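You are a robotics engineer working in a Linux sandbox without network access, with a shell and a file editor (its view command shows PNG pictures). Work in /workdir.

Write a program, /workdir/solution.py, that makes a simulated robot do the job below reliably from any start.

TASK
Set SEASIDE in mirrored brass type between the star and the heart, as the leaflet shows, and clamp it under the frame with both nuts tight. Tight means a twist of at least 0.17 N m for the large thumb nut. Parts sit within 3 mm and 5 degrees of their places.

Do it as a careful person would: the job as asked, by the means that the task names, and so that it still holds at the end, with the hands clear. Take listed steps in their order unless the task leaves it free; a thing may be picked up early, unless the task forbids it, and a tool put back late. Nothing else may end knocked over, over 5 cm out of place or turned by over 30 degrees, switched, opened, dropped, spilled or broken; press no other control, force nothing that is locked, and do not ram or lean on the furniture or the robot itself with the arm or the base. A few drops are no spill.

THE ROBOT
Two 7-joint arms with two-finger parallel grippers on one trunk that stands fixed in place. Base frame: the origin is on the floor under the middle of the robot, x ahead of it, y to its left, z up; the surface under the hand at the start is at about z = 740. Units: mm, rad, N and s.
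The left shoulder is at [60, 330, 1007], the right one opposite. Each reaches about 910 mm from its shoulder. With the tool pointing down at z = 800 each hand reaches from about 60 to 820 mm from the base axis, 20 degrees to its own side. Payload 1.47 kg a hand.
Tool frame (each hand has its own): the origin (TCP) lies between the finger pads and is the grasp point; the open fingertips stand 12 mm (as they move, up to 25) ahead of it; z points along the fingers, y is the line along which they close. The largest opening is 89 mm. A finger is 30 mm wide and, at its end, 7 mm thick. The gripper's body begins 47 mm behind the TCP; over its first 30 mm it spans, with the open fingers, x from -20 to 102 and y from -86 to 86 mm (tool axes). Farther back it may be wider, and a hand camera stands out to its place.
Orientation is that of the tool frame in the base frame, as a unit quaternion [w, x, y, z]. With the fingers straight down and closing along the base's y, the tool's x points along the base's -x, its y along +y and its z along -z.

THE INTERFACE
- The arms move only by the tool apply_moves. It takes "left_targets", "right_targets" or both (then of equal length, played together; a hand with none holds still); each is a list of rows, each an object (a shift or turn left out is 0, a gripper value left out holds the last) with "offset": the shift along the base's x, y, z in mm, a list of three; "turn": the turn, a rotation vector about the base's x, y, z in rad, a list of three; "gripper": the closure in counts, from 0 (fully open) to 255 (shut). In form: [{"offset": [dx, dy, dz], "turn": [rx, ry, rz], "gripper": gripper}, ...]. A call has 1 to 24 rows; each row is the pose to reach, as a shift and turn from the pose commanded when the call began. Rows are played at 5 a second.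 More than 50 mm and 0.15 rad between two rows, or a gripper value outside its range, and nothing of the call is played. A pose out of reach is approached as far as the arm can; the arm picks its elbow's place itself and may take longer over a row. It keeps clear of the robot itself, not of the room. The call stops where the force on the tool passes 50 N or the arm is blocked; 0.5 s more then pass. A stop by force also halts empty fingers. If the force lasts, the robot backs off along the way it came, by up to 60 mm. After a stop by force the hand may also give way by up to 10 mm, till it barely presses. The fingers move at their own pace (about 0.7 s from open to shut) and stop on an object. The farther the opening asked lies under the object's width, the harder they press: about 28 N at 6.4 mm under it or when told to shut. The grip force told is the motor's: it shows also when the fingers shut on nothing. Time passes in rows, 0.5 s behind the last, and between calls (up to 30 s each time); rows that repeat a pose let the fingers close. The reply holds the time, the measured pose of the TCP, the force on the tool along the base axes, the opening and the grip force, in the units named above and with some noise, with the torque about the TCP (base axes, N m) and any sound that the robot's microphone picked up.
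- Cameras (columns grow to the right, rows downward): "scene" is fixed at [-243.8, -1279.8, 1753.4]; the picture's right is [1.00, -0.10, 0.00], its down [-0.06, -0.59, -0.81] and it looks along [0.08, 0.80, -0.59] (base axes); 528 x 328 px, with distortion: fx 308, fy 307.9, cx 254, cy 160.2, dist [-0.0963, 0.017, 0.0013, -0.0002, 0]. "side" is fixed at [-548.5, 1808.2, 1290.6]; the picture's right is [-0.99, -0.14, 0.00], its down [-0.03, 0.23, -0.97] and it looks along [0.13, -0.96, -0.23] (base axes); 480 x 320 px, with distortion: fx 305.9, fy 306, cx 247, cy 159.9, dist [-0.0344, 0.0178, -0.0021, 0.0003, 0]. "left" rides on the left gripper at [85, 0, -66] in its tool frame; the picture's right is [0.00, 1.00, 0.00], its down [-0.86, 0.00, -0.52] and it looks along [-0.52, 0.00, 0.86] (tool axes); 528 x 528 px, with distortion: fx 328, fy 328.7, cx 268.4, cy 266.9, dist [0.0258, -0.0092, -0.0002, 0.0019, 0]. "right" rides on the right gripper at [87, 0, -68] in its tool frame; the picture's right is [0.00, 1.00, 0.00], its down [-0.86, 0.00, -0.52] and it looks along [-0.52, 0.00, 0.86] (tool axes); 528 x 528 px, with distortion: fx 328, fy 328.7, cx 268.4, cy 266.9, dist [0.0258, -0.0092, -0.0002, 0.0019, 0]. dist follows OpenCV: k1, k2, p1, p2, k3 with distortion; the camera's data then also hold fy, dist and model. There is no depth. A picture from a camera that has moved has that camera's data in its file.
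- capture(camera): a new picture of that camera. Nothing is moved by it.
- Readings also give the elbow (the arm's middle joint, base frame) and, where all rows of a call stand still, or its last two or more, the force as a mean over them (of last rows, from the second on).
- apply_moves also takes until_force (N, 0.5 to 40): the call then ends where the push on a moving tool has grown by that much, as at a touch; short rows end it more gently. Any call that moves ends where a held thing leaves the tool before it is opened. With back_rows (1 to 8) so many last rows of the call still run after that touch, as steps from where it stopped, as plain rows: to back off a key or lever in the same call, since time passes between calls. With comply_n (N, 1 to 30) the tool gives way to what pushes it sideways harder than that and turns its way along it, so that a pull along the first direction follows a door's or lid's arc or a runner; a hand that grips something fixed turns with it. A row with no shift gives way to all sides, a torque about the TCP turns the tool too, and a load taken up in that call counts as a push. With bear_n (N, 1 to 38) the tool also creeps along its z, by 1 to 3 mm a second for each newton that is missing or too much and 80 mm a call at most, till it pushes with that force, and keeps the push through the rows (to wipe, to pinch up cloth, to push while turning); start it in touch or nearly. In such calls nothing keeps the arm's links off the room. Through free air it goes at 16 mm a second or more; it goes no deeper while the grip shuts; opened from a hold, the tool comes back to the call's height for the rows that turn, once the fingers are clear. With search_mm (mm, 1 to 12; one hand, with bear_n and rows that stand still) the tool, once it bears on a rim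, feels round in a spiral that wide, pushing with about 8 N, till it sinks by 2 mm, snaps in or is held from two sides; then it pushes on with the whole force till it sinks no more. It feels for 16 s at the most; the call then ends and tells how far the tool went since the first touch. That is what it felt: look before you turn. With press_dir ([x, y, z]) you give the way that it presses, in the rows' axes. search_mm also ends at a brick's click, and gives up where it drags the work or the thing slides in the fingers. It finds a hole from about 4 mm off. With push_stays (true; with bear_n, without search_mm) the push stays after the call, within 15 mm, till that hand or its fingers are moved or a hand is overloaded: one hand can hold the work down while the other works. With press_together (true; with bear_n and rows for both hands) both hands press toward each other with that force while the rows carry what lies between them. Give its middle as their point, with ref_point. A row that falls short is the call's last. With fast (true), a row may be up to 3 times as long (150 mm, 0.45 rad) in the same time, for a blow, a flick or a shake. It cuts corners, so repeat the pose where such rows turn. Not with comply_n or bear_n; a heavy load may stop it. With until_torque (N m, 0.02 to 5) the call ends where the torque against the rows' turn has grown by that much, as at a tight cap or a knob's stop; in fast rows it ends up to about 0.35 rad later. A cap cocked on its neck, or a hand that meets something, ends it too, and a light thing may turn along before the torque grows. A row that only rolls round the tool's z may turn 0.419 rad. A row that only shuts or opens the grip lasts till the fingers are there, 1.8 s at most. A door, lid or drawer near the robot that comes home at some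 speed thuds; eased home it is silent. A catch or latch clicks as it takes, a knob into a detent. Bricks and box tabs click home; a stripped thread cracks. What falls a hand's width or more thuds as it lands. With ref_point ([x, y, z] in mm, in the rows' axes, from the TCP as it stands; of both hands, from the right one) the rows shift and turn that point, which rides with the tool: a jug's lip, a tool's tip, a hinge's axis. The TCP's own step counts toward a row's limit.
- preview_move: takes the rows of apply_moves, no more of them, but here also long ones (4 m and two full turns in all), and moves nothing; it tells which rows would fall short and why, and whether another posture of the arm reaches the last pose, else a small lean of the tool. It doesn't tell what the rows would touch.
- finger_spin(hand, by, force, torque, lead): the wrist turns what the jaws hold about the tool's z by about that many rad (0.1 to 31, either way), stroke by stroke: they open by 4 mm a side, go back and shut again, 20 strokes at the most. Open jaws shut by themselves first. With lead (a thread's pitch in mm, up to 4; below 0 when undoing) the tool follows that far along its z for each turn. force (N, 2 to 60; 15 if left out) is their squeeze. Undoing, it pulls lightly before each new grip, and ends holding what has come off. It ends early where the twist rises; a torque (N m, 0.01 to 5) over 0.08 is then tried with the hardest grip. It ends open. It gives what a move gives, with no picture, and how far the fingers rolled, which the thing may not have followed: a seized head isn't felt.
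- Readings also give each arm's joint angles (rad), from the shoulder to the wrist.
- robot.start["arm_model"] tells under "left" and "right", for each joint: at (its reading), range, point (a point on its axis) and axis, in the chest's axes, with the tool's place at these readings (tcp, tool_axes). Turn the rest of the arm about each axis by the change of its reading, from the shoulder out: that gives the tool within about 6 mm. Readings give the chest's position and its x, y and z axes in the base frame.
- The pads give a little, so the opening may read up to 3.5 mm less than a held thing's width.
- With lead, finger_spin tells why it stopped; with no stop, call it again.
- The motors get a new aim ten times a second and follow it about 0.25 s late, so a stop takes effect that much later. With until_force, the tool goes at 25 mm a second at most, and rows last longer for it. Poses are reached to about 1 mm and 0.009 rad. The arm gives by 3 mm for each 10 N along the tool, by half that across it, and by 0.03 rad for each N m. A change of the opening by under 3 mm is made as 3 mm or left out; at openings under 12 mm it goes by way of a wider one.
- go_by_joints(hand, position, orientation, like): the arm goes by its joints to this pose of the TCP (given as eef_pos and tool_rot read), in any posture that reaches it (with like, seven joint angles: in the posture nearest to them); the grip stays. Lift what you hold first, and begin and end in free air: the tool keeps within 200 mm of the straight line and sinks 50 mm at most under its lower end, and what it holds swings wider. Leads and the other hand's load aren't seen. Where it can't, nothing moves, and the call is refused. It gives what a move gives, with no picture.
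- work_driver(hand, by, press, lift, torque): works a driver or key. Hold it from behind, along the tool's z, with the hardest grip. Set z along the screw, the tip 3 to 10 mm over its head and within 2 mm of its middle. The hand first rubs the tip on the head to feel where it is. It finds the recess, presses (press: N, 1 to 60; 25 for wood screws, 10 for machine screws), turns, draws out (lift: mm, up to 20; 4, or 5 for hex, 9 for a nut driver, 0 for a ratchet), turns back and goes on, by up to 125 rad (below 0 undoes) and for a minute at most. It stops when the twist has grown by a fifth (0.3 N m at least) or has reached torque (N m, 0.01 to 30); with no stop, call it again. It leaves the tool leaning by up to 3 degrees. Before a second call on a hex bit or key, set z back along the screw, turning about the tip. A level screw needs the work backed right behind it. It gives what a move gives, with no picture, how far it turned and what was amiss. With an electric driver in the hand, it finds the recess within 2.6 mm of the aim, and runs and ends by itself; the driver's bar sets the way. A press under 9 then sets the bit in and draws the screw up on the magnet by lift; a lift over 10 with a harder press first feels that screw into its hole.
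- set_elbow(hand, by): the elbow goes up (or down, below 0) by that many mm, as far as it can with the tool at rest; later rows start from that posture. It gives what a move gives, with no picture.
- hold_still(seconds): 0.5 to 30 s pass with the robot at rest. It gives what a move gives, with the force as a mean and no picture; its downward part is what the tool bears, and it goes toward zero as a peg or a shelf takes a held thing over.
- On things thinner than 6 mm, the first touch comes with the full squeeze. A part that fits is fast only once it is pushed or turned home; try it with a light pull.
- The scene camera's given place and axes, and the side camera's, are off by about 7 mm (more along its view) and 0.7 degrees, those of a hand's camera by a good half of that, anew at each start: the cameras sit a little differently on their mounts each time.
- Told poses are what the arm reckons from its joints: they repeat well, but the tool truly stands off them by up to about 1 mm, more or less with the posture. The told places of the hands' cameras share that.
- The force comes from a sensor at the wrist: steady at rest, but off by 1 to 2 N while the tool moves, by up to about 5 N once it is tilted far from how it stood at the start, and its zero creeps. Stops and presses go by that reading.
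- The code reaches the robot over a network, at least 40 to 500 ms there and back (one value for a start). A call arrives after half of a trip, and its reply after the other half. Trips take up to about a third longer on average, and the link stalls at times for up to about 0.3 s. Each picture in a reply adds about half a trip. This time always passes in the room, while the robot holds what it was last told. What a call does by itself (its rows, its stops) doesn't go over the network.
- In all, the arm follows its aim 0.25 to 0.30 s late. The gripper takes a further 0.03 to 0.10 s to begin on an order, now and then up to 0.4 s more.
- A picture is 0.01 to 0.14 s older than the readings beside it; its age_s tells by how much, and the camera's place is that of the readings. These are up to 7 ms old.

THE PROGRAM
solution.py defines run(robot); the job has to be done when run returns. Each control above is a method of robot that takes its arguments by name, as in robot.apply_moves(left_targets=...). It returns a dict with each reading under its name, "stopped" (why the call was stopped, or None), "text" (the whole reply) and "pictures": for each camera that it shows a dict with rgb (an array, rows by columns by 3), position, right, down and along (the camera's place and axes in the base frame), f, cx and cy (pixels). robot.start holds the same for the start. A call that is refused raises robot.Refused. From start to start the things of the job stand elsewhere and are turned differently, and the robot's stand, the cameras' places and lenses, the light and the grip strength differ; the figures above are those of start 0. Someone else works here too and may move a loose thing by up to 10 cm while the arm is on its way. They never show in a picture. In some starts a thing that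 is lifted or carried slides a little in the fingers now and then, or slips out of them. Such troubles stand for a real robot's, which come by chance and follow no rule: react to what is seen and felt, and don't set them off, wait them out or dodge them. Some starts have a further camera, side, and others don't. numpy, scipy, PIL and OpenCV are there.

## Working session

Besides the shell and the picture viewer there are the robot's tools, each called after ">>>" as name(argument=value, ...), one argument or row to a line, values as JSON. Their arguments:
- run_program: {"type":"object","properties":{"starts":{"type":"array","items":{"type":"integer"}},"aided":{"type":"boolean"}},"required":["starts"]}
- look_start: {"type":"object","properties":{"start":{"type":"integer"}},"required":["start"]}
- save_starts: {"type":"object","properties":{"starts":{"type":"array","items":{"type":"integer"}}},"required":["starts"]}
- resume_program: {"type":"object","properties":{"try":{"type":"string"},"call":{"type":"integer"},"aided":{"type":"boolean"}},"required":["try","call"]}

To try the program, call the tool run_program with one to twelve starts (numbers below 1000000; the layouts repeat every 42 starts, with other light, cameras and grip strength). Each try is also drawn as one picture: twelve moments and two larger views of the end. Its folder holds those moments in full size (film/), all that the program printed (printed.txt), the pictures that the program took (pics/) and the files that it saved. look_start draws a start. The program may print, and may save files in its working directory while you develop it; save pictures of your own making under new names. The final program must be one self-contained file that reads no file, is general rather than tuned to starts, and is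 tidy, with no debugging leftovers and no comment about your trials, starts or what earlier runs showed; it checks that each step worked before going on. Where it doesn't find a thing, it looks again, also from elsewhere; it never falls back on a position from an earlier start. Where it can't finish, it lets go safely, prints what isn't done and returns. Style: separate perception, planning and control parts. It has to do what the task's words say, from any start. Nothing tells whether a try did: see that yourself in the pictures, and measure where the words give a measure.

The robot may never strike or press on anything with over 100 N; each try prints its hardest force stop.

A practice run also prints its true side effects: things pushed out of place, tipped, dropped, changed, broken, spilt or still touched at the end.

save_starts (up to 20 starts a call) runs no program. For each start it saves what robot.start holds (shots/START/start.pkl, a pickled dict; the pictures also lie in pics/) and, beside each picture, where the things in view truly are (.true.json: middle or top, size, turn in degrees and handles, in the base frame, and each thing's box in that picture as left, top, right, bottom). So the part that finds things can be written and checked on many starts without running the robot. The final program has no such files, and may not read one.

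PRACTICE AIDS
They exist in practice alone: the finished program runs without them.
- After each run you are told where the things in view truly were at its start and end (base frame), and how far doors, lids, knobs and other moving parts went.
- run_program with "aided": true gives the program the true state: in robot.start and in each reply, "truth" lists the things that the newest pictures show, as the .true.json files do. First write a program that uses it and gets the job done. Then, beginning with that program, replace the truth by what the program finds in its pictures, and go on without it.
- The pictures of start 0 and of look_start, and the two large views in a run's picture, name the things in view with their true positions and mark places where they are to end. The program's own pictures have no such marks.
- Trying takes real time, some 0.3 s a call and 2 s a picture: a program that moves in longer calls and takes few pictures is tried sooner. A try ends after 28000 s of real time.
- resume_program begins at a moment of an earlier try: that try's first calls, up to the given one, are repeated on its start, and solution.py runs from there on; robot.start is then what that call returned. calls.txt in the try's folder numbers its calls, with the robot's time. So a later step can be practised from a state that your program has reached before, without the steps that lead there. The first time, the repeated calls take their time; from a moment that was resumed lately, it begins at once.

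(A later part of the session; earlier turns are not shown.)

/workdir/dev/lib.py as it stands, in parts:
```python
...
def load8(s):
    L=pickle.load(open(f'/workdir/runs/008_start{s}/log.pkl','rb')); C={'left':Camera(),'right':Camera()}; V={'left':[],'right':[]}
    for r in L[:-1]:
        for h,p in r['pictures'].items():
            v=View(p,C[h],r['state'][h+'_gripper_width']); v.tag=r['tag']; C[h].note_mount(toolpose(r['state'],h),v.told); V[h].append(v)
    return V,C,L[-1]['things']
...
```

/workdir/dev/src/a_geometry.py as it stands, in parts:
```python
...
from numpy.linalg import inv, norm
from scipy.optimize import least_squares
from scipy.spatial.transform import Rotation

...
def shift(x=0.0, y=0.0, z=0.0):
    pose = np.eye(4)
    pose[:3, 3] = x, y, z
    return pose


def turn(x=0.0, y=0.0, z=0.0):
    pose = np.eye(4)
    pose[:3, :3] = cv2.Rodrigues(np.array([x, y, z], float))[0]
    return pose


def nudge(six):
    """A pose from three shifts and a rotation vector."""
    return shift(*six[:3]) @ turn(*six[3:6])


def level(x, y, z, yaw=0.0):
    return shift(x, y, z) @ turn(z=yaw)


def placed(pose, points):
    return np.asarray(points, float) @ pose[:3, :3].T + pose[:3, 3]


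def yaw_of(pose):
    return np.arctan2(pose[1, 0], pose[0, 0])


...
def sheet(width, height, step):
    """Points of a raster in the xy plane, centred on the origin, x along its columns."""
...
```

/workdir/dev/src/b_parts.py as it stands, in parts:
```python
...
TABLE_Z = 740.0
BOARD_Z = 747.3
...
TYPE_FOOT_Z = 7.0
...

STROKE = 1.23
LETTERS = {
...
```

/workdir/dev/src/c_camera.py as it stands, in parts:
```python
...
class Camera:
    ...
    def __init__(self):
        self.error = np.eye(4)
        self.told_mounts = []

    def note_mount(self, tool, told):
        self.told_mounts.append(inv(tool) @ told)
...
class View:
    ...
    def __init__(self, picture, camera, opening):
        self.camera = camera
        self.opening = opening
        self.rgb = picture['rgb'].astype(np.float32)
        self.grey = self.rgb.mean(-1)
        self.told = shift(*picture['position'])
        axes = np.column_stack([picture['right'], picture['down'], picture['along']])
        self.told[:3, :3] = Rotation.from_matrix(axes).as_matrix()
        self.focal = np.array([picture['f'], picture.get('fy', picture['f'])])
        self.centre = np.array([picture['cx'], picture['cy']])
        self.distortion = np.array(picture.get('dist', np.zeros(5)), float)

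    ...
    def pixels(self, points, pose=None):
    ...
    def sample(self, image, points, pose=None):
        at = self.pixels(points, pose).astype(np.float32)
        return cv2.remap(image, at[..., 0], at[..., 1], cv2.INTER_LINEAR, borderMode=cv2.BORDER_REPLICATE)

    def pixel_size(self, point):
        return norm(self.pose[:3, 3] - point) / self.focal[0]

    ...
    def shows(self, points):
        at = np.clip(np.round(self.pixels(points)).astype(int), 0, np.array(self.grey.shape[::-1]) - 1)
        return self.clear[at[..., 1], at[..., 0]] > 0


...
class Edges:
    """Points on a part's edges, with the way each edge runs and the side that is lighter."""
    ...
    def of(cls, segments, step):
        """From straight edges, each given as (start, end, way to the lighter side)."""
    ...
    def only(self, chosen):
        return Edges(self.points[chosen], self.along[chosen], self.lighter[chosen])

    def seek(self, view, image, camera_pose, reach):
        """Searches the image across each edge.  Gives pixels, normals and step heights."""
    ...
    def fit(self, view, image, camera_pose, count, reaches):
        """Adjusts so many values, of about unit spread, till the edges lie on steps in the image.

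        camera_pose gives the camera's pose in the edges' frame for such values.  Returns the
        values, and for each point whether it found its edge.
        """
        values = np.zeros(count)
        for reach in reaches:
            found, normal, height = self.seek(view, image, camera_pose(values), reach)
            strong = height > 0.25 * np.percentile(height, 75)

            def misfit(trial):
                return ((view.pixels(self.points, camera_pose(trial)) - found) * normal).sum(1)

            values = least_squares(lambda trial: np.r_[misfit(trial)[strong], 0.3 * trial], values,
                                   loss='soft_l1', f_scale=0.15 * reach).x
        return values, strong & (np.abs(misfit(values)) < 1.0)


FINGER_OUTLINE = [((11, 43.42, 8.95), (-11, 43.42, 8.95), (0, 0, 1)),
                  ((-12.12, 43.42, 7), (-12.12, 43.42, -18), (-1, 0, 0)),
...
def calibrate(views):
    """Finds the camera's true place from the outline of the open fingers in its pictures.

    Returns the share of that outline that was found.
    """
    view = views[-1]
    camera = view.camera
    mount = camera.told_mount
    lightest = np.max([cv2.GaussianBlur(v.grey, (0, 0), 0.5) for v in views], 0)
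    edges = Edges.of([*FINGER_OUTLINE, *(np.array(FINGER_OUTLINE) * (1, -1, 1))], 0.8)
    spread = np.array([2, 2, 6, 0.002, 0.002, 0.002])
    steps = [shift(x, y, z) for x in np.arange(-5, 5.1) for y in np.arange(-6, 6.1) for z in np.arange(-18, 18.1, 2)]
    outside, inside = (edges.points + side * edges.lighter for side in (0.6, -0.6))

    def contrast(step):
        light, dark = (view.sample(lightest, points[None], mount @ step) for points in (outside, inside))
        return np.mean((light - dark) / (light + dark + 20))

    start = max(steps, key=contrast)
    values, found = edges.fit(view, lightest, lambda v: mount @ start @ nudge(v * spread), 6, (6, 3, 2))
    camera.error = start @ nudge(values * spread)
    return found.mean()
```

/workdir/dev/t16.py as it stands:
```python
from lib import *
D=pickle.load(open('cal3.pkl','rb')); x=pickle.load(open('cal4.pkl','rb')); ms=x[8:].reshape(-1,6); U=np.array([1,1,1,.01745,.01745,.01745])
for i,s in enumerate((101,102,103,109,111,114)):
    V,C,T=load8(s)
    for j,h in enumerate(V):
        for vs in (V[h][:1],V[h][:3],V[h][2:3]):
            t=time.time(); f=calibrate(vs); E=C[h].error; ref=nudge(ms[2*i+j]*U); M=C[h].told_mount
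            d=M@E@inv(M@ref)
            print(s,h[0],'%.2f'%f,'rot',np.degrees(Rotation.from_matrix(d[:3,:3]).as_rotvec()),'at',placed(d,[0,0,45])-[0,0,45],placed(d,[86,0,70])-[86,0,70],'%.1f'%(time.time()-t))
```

View /tmp/m.png

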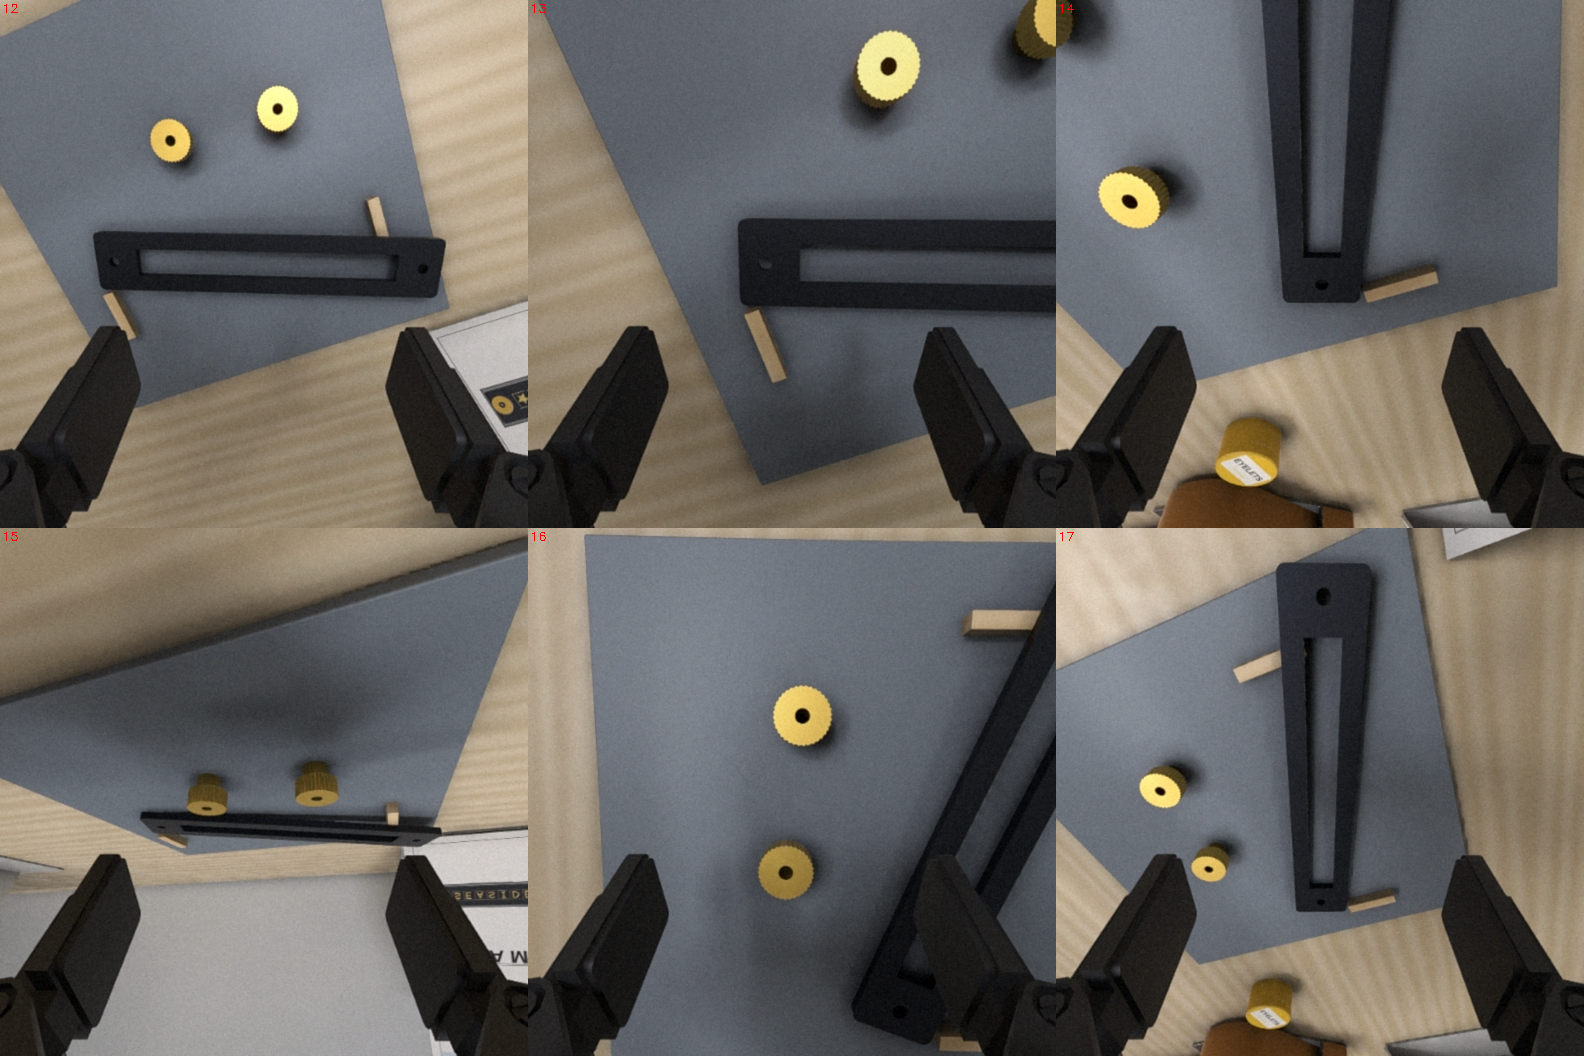

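```bash
cd /workdir/dev && python3 - <<'EOF'
s=open('src/b_parts.py').read()
s=s.replace("STROKE = 1.23","""HOLDER_SIZE = (252.0, 52.0)
POCKET_PITCH = 21.2
POCKET_Z = 13.3
RIM_Z = 20.0
STUD_X = 112.0
STUD_Z = 40.0

FRAME_SIZE = (250.0, 44.0)
FRAME_WINDOW = (190.0, 20.0)
FRAME_HEIGHT = 6.0
FRAME_SEAT_Z = POCKET_Z + TYPE_FOOT_Z

NUT_WIDTH = 25.0
NUT_BORE = 6.0
NUT_HEIGHT = 21.0

STROKE = 1.23""")
open('src/b_parts.py','w').write(s)
s=open('src/c_camera.py').read()
s=s.replace("        self.told_mounts = []\n","        self.told_mounts = []\n        self.wood_warmth = 0.1\n")
s=s.replace("        self.grey = self.rgb.mean(-1)\n","        self.grey = self.rgb.mean(-1)\n        self.warmth = (self.rgb[..., 0] - self.rgb[..., 2]) / (3 * self.grey + 10)\n")
s=s.replace("    return found.mean()\n","""    grey, warmth = views[0].grey[:200], views[0].warmth[:200]
    camera.wood_warmth = np.median(warmth[grey > np.percentile(grey, 60)])
    return found.mean()
""")
open('src/c_camera.py','w').write(s)
EOF
cat > src/e_things.py <<'EOF'


# ======================================================================================
# Perception: holder, frame and nuts
# ======================================================================================

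def top_view(view, image, z, step):
    """What a picture shows of the work area in the plane at z, zero where it shows nothing."""
    points = placed(shift(530, 0, z), sheet(720, 1400, step))
    shown = view.shows(points)
    return points, view.sample(image, points) * shown, shown


def within(points, length, width):
    return (np.abs(points[..., 0]) <= length / 2) & (np.abs(points[..., 1]) <= width / 2)


def find_bar(view, likeness, z, size, window=(0, 0)):
    """The level pose at which a bar of this size best fills what is like it, and how well."""
    step = 2.5
    points, values, _ = top_view(view, likeness.astype(np.float32), z, step)
    best = (-1.0, None)
    for yaw in radians(np.arange(0, 180, 3)):
        local = placed(turn(z=-yaw), sheet(size[0] + 40, size[0] + 40, step))
        inside = within(local, *size) & ~within(local, *window)
        around = within(local, size[0] + 32, size[1] + 32) & ~within(local, size[0] + 10, size[1] + 10)
        kernel = (inside / inside.sum() - around / around.sum()).astype(np.float32) / 2
        _, score, _, (column, row) = cv2.minMaxLoc(
            cv2.filter2D(values, -1, kernel, borderType=cv2.BORDER_CONSTANT))
        if score > best[0]:
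            best = (score, level(*points[row, column], yaw))
    return best


def outline(view, pose, sides):
    """The edges that bound a part in this view.

    Each side is (axis, half length, profile); its profile lists corners as (offset, height).
    """
    camera = placed(inv(pose), view.pose[:3, 3])
    segments = []
    for axis, half, profile in sides:
        out, along = np.eye(3)[axis], np.eye(3)[1 - axis]
        for sign in (-1, 1):
            offset, z = max(profile, key=lambda c: (c[0] - sign * camera[axis]) / (camera[2] - c[1]))
            middle = sign * offset * out + (0, 0, z)
            segments.append((middle - half * along, middle + half * along, sign * out))
    edges = Edges.of(segments, 1.5)
    margins = [view.shows(placed(pose, edges.points + side * edges.lighter)) for side in (-2, 2)]
    return edges.only(margins[0] & margins[1])


def fit_part(view, image, pose, sides, spread, reach):
    """Refines a part's pose on its outline.  Gives the pose, and the edge points that were found."""
    for reaches in ((reach, reach / 2 + 1), (2.5, 2)):
        edges = outline(view, pose, sides)
        if len(edges.points) < 30:
            return pose, 0.0, edges
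        values, found = edges.fit(view, image, lambda v: inv(pose @ nudge(v * spread)) @ view.pose, 6, reaches)
        pose = pose @ nudge(values * spread)
    return pose, found.mean(), edges.only(found)


def ends_seen(edges):
    return np.sum(np.abs(edges.lighter[:, 0]) > 0.5) >= 6


HOLDER_SIDES = [(1, 119, [(26, 0), (26, POCKET_Z), (18, RIM_Z)]),
                (0, 16, [(126, 0), (126, POCKET_Z), (124, RIM_Z)])]
FRAME_SIDES = [(1, 118, [(22, 0), (22, FRAME_HEIGHT)]),
               (0, 16, [(125, 0), (125, FRAME_HEIGHT)]),
               (0, 7, [(-95, 0), (-95, FRAME_HEIGHT)])]


def greyness(view):
    """One on grey things, minus one on the wooden table and on brass."""
    return np.clip((view.camera.wood_warmth - 0.05 - view.warmth) / 0.025, -1, 1)


def fit_holder(view, pose, reach=6):
    return fit_part(view, view.warmth, pose, HOLDER_SIDES, np.array([3, 3, 0.3, 0, 0, 0.02]), reach)


def find_holder(view):
    score, pose = find_bar(view, greyness(view), TABLE_Z + POCKET_Z, HOLDER_SIZE)
    if score < 0.55:
        return None
    pose, share, edges = fit_holder(view, pose @ shift(z=-POCKET_Z))
    return pose if share > 0.55 and ends_seen(edges) else None


def shows_label(view, holder):
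    """Whether the red FRONT label is seen on this side of the holder."""
    points = placed(holder @ shift(0, -HOLDER_SIZE[1] / 2, POCKET_Z / 2) @ turn(x=pi / 2), sheet(60, 7, 0.5))
    red, green, blue = np.moveaxis(view.sample(view.rgb, points), -1, 0)
    return np.mean((red > 1.35 * green) & (red - green > 2 * (green - blue)) & view.shows(points)) > 0.3


def fit_frame(view, pose, reach=6):
    return fit_part(view, np.log(view.grey + 10), pose, FRAME_SIDES, np.array([3, 3, 3, 0, 0.02, 0.02]), reach)


def find_frame(view):
    surround = cv2.morphologyEx(cv2.blur(view.grey, (5, 5)), cv2.MORPH_CLOSE, np.ones((121, 121), np.uint8))
    darkness = np.clip((0.55 - view.grey / (surround + 1)) / 0.1, -1, 1)
    score, pose = find_bar(view, darkness, BOARD_Z + 12, FRAME_SIZE, FRAME_WINDOW)
    if score < 0.55:
        return None
    pose, share, edges = fit_frame(view, pose @ shift(z=-FRAME_HEIGHT))
    return pose if share > 0.6 and ends_seen(edges) else None


def ring(radius, lighter):
    angle = np.linspace(0, 2 * pi, 36, endpoint=False)
    out = np.c_[np.cos(angle), np.sin(angle), np.zeros(36)]
    return Edges(radius * out, out[:, [1, 0, 2]] * (-1, 1, 0), lighter * out)


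def fit_nut(view, pose, spread=(2, 2, 0)):
    """Refines a nut's place on its bore and the rim of its top; None if they aren't there."""
    top = pose @ shift(z=NUT_HEIGHT)
    colour = np.median(view.sample(view.rgb, placed(top, ring(8, 1).points)[None])[0], 0)
    unlike = np.minimum(norm(view.rgb - colour, axis=-1), 0.45 * norm(colour)).astype(np.float32)
    bore, rim = ring(NUT_BORE / 2, -1), ring(NUT_WIDTH / 2, 1)
    edges = Edges(*(np.vstack(pair) for pair in zip(vars(bore).values(), vars(rim).values())))
    reach = 1.5 / view.pixel_size(top[:3, 3]) + 1
    values, found = edges.fit(view, unlike, lambda v: inv(top @ shift(*v * spread)) @ view.pose, 3, (reach, 2, 2))
    return pose @ shift(*values * spread) if found.mean() > 0.55 else None


def find_nuts(view, floor_z):
    """The nuts that stand at this height: brass discs with a dark bore."""
    step = 1.0
    points, red, shown = top_view(view, view.rgb[..., 0], floor_z + NUT_HEIGHT, step)
    radius = norm(sheet(24, 24, step), axis=-1)

    def mean_over(image, chosen):
        return cv2.filter2D(image.astype(np.float32), -1, (chosen / chosen.sum()).astype(np.float32))

    face = (radius > 4.5) & (radius < 10.5)
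    brass = view.sample(view.warmth, points) > view.camera.wood_warmth + 0.04
    level_red = mean_over(red, face) + 1
    unevenness = np.sqrt(np.maximum(mean_over(red ** 2, face) - (level_red - 1) ** 2, 0)) / level_red
    score = (1 - mean_over(red, radius < 2.1) / level_red - 2 * unevenness) * (mean_over(brass & shown, face) > 0.9)
    peaks = (score > 0.12) & (score == cv2.dilate(score, np.ones((21, 21), np.uint8)))
    nuts = [fit_nut(view, shift(*point) @ shift(z=-NUT_HEIGHT)) for point in points[peaks]]
    return [nut for nut in nuts if nut is not None]
EOF
cat > t18.py <<'EOF'
from lib import *
def P(T): return None if T is None else np.r_[T[:3,3],np.degrees(yaw_of(T))%180,np.degrees(np.arcsin(T[2,0]))].round(1).tolist()
for s in (101,102,103,109,111,114):
    V,C,T=load8(s)
    print(s,[(t['centre'],t['yaw']%180,t['tilt']) for t in T if t['name'] in('type holder','clamp frame')],[t['centre'][:2] for t in T if 'nut' in t['name']])
    for h in V:
        calibrate(V[h][:2])
        for v in V[h]:
            if v.tag!='cal':
                t=time.time(); H=find_holder(v); print('  ',h[0],v.tag,'H',P(H),H is not None and [bool(shows_label(v,H@turn(z=a))) for a in(0,pi)],'F',P(find_frame(v)),[P(n)[:2] for n in find_nuts(v,BOARD_Z)],'%.1f'%(time.time()-t))
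EOF
python3 t18.py
```

```text
101 [([623.0, 19.0, 760.0], 161.0, 0), ([717.0, -301.0, 759.0], 87.0, 0), ([400.0, 8.0, 760.0], 93.0, 0)] [[620.0, -227.0], [617.0, -307.0]]
   l over H [638.5, -0.4, 706.6, 161.4, 0.0] [False, False] F None [] 1.8
   l over H [629.1, 18.1, 732.2, 161.3, 0.0] [False, False] F None [[621.1, -226.3]] 1.6
   r over H [705.7, 72.9, 654.8, 160.9, 0.0] [False, False] F [718.3, -301.5, 753.4, 86.4, -1.2] [[615.8, -307.1], [619.3, -227.2]] 1.9
   r holder H None False F None [] 1.9
   r work H None False F None [] 2.0
102 [([595.0, -108.0, 760.0], 6.0, 0), ([656.0, -381.0, 759.0], 90.0, 0), ([400.0, -90.0, 760.0], 85.0, 0)] [[556.0, -311.0], [543.0, -410.0]]
   l over H [493.5, 226.2, 753.4, 90.2, 0.0] [False, False] F None [] 1.9
   l over H [606.9, -135.9, 687.2, 6.5, 0.0] [False, False] F None [] 2.0
   r over H [601.0, -97.6, 713.4, 6.1, 0.0] [False, False] F [659.7, -381.1, 749.8, 88.9, -1.6] [[542.3, -408.2], [555.1, -309.4]] 2.0
   r holder H None False F None [] 2.1
   r work H None False F None [] 2.0
103 [([583.0, -2.0, 760.0], 160.0, 0), ([647.0, -305.0, 759.0], 88.0, 0), ([400.0, -20.0, 760.0], 95.0, 0)] [[549.0, -232.0], [546.0, -312.0]]
   l over H [596.9, -27.0, 697.6, 159.8, 0.0] [False, False] F None [] 1.7
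   l over H [588.0, -2.4, 736.7, 159.9, 0.0] [False, False] F None [] 1.9
   r over H [644.6, 37.2, 670.4, 159.7, 0.0] [False, False] F [650.4, -304.8, 750.8, 86.4, -2.5] [[546.4, -312.0], [548.9, -232.1]] 2.0
   r holder H None False F None [] 1.8
   r work H None False F None [] 1.7
109 [([663.0, -120.0, 760.0], 162.0, 0), ([716.0, -412.0, 759.0], 92.0, 0), ([399.0, -98.0, 760.0], 95.0, 0)] [[614.0, -346.0], [617.0, -394.0]]
   l over H [545.5, 227.3, 746.8, 90.1, 0.0] [False, False] F None [] 1.7
   l over H [677.8, -133.5, 715.4, 162.4, 0.0] [False, False] F None [] 1.7
   r over H [686.9, -101.3, 691.0, 162.0, 0.0] [False, False] F [720.6, -417.6, 750.4, 90.5, -1.6] [[617.0, -396.5], [613.3, -348.3]] 1.8
   r holder H [659.8, -119.7, 738.4, 162.1, 0.0] [False, False] F None [] 1.7
   r work H None False F None [] 1.5
111 [([611.0, -84.0, 760.0], 147.0, 0), ([667.0, -379.0, 759.0], 90.0, 0), ([400.0, -82.0, 760.0], 98.0, 0)] [[568.0, -308.0], [555.0, -363.0]]
   l over H [494.2, 227.0, 754.1, 90.3, 0.0] [False, False] F None [] 1.5
   l over H [617.7, -86.4, 731.9, 147.4, 0.0] [False, False] F None [] 1.5
   r over H [628.2, -47.5, 684.9, 147.2, 0.0] [False, False] F [671.8, -379.7, 749.9, 88.4, -1.7] [[555.3, -362.5], [567.6, -307.6]] 1.6
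   r holder H [610.1, -82.9, 738.6, 147.4, 0.0] [False, False] F None [] 1.8
   r work H None False F None [] 1.7
114 [([608.0, -72.0, 760.0], 174.0, 0), ([662.0, -340.0, 756.0], 109.0, 2), ([399.0, -61.0, 760.0], 95.0, 0)] [[540.0, -275.0], [544.0, -355.0]]
   l over H [603.2, 347.4, 698.0, 179.8, 0.0] [False, False] F None [] 1.7
   l over H [615.9, -80.8, 711.3, 173.7, 0.0] [False, False] F None [] 1.8
   r over H [621.9, -46.9, 692.2, 173.3, 0.0] [False, False] F [665.5, -342.0, 748.5, 108.2, 1.4] [[545.1, -355.7], [541.2, -275.7]] 1.8
   r holder H None False F None [] 1.7
   r work H None False F None [] 1.5
```

```bash
cd /workdir/dev && python3 - <<'EOF'
s=open('src/c_camera.py').read()
a=s.index("        values = np.zeros(count)"); b=s.index("FINGER_OUTLINE = ")
s=s[:a]+'''        values = np.zeros(count + 1)    # the last one is how far blur moves all the edges
        for reach in reaches:
            found, normal, height = self.seek(view, image, camera_pose(values[:-1]), reach)
            strong = height > 0.25 * np.percentile(height, 75)

            def misfit(trial):
                at = view.pixels(self.points, camera_pose(trial[:-1]))
                return ((at - found) * normal).sum(1) + 0.2 * trial[-1]

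            for tolerance in reach * np.array([1, 0.5, 0.3, 0.2, 0.2]):
                error = misfit(values)
                slopes = np.array([misfit(values + step) - error for step in 0.01 * np.eye(count + 1)]) / 0.01
                weighted = slopes * strong / (1 + (error / tolerance) ** 2) * 400 / len(error)
                values -= np.linalg.solve(weighted @ slopes.T + np.eye(count + 1), weighted @ error + values)
        return values[:-1], strong & (np.abs(misfit(values)) < 1.0)


'''+s[b:]
s=s.replace("spread = np.array([2, 2, 6, 0.002, 0.002, 0.002])","spread = np.array([3, 3, 6, 0.006, 0.006, 0.006])")
open('src/c_camera.py','w').write(s)
s=open('src/a_geometry.py').read().replace("from scipy.optimize import least_squares\n",""); open('src/a_geometry.py','w').write(s)
s=open('src/e_things.py').read()
s=s.replace("return fit_part(view, view.warmth, pose, HOLDER_SIDES, np.array([3, 3, 0.3, 0, 0, 0.02]), reach)","return fit_part(view, view.rgb[..., 0] - view.rgb[..., 2], pose, HOLDER_SIDES, (5, 5, 0, 0, 0, 0.03), reach)")
s=s.replace("np.log(view.grey + 10), pose, FRAME_SIDES, np.array([3, 3, 3, 0, 0.02, 0.02]), reach)","view.grey, pose, FRAME_SIDES, (5, 5, 1.5, 0, 0.01, 0.03), reach)")
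s=s.replace("""HOLDER_SIZE)
    if score < 0.55:""","""HOLDER_SIZE)
    print('score',round(score,2),end=' ')
    if score < 0.7:""")
open('src/e_things.py','w').write(s)
EOF
echo "from scipy.optimize import least_squares" >> lib.py; python3 t18.py; python3 t16.py | awk 'NR%3==2'
```

```text
101 [([623.0, 19.0, 760.0], 161.0, 0), ([717.0, -301.0, 759.0], 87.0, 0), ([400.0, 8.0, 760.0], 93.0, 0)] [[620.0, -227.0], [617.0, -307.0]]
score 0.95    l over H [627.0, 16.1, 740.0, 161.2, 0.0] [False, False] F None [] 1.9
score 0.95    l over H [626.6, 18.1, 740.0, 161.2, 0.0] [False, False] F None [[621.2, -226.3]] 1.7
score 0.72    r over H [622.6, 16.9, 740.0, 161.1, 0.0] [False, False] F [716.8, -301.9, 755.6, 87.3, -0.2] [[616.3, -307.2], [619.8, -227.3]] 1.9
score 0.87    r holder H None False F None [] 1.8
score 0.87    r work H None False F None [] 2.0
102 [([595.0, -108.0, 760.0], 6.0, 0), ([656.0, -381.0, 759.0], 90.0, 0), ([400.0, -90.0, 760.0], 85.0, 0)] [[556.0, -311.0], [543.0, -410.0]]
score 0.65    l over H None False F None [] 1.9
score 0.95    l over H [594.8, -109.4, 740.0, 6.4, 0.0] [False, False] F None [] 1.9
score 0.96    r over H [594.7, -105.5, 740.0, 6.2, 0.0] [False, False] F [656.2, -380.2, 754.0, 89.9, -0.4] [[541.9, -408.2], [554.8, -309.4]] 2.0
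score 0.86    r holder H [592.8, -107.4, 740.0, 6.3, 0.0] [False, False] F None [] 1.8
score 0.84    r work H None False F None [] 1.8
103 [([583.0, -2.0, 760.0], 160.0, 0), ([647.0, -305.0, 759.0], 88.0, 0), ([400.0, -20.0, 760.0], 95.0, 0)] [[549.0, -232.0], [546.0, -312.0]]
score 0.95    l over H [587.2, -4.1, 740.0, 159.6, 0.0] [False, False] F None [] 1.6
score 0.96    l over H [586.9, -2.4, 740.0, 159.8, 0.0] [False, False] F None [] 1.6
score 0.71    r over H [589.8, -0.0, 740.0, 159.1, 0.0] [False, False] F [647.3, -305.4, 755.3, 87.9, -0.3] [[546.5, -312.1], [549.0, -232.2]] 1.9
score 0.86    r holder H None False F None [] 1.8
score 0.85    r work H None False F None [] 1.8
109 [([663.0, -120.0, 760.0], 162.0, 0), ([716.0, -412.0, 759.0], 92.0, 0), ([399.0, -98.0, 760.0], 95.0, 0)] [[614.0, -346.0], [617.0, -394.0]]
score 0.65    l over H None False F None [] 1.7
score 0.94    l over H [666.4, -123.5, 740.0, 162.3, 0.0] [False, False] F None [] 1.7
score 0.95    r over H [666.5, -119.3, 740.0, 162.2, 0.0] [False, False] F [718.7, -415.4, 754.8, 91.7, -0.5] [[618.6, -395.9], [614.8, -347.8]] 1.8
score 0.89    r holder H [660.3, -120.0, 740.0, 162.2, 0.0] [False, False] F None [] 1.7
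score 0.87    r work H None False F None [] 1.7
111 [([611.0, -84.0, 760.0], 147.0, 0), ([667.0, -379.0, 759.0], 90.0, 0), ([400.0, -82.0, 760.0], 98.0, 0)] [[568.0, -308.0], [555.0, -363.0]]
score 0.65    l over H None False F None [] 1.6
score 0.96    l over H [614.9, -85.1, 740.0, 147.3, 0.0] [False, False] F None [] 1.6
score 0.96    r over H [611.2, -79.2, 740.0, 147.3, 0.0] [False, False] F [669.5, -378.9, 754.0, 89.3, -0.6] [[556.0, -362.5], [568.3, -307.6]] 1.7
score 0.88    r holder H [610.7, -83.3, 740.0, 147.4, 0.0] [False, False] F None [] 1.6
score 0.87    r work H None False F None [] 1.5
114 [([608.0, -72.0, 760.0], 174.0, 0), ([662.0, -340.0, 756.0], 109.0, 2), ([399.0, -61.0, 760.0], 95.0, 0)] [[540.0, -275.0], [544.0, -355.0]]
score 0.64    l over H None False F None [] 1.5
score 0.95    l over H [608.2, -71.6, 740.0, 173.6, 0.0] [True, False] F None [] 1.6
score 0.95    r over H [608.7, -69.9, 740.0, 173.4, 0.0] [False, False] F [662.8, -341.3, 750.9, 108.6, 2.0] [[544.4, -355.6], [540.5, -275.6]] 1.6
score 0.85    r holder H [590.1, -70.7, 740.0, 173.4, 0.0] [False, False] F None [] 1.5
score 0.84    r work H None False F None [] 1.5
101 l 1.00 rot [-0.09 -0.02 -0.11] at [-0.01  0.03  0.02] [-0.02 -0.1   0.06] 0.3
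101 r 1.00 rot [0.12 0.11 0.13] at [ 0.11 -0.05  0.06] [ 0.16  0.1  -0.1 ] 0.3
102 l 1.00 rot [-0.17  0.05 -0.18] at [ 0.02  0.06 -0.04] [ 0.04 -0.15 -0.11] 0.3
102 r 1.00 rot [-0.04  0.06 -0.09] at [ 0.09 -0.02  0.  ] [ 0.12 -0.14 -0.09] 0.3
103 l 0.99 rot [-0.21 -0.15 -0.19] at [-0.15  0.11 -0.03] [-0.22 -0.08  0.19] 0.3
103 r 1.00 rot [ 0.11 -0.04  0.11] at [-0.04 -0.04 -0.02] [-0.06  0.08  0.05] 0.3
109 l 1.00 rot [-0.16  0.01 -0.15] at [-0.01  0.09 -0.01] [-0.01 -0.07 -0.02] 0.3
109 r 1.00 rot [ 0.01 -0.16 -0.01] at [-0.16 -0.02 -0.03] [-0.23 -0.04  0.21] 0.3
111 l 1.00 rot [0.02 0.02 0.  ] at [ 0.02 -0.01  0.06] [ 0.02 -0.01  0.04] 0.3
111 r 1.00 rot [ 0.    0.06 -0.01] at [ 0.07 -0.03  0.01] [ 0.1  -0.05 -0.09] 0.3
114 l 1.00 rot [0.01 0.11 0.03] at [ 0.1  -0.   -0.01] [ 0.15  0.03 -0.18] 0.3
114 r 1.00 rot [-0.01 -0.02 -0.04] at [-0.06  0.    0.06] [-0.07 -0.06  0.1 ] 0.3
```

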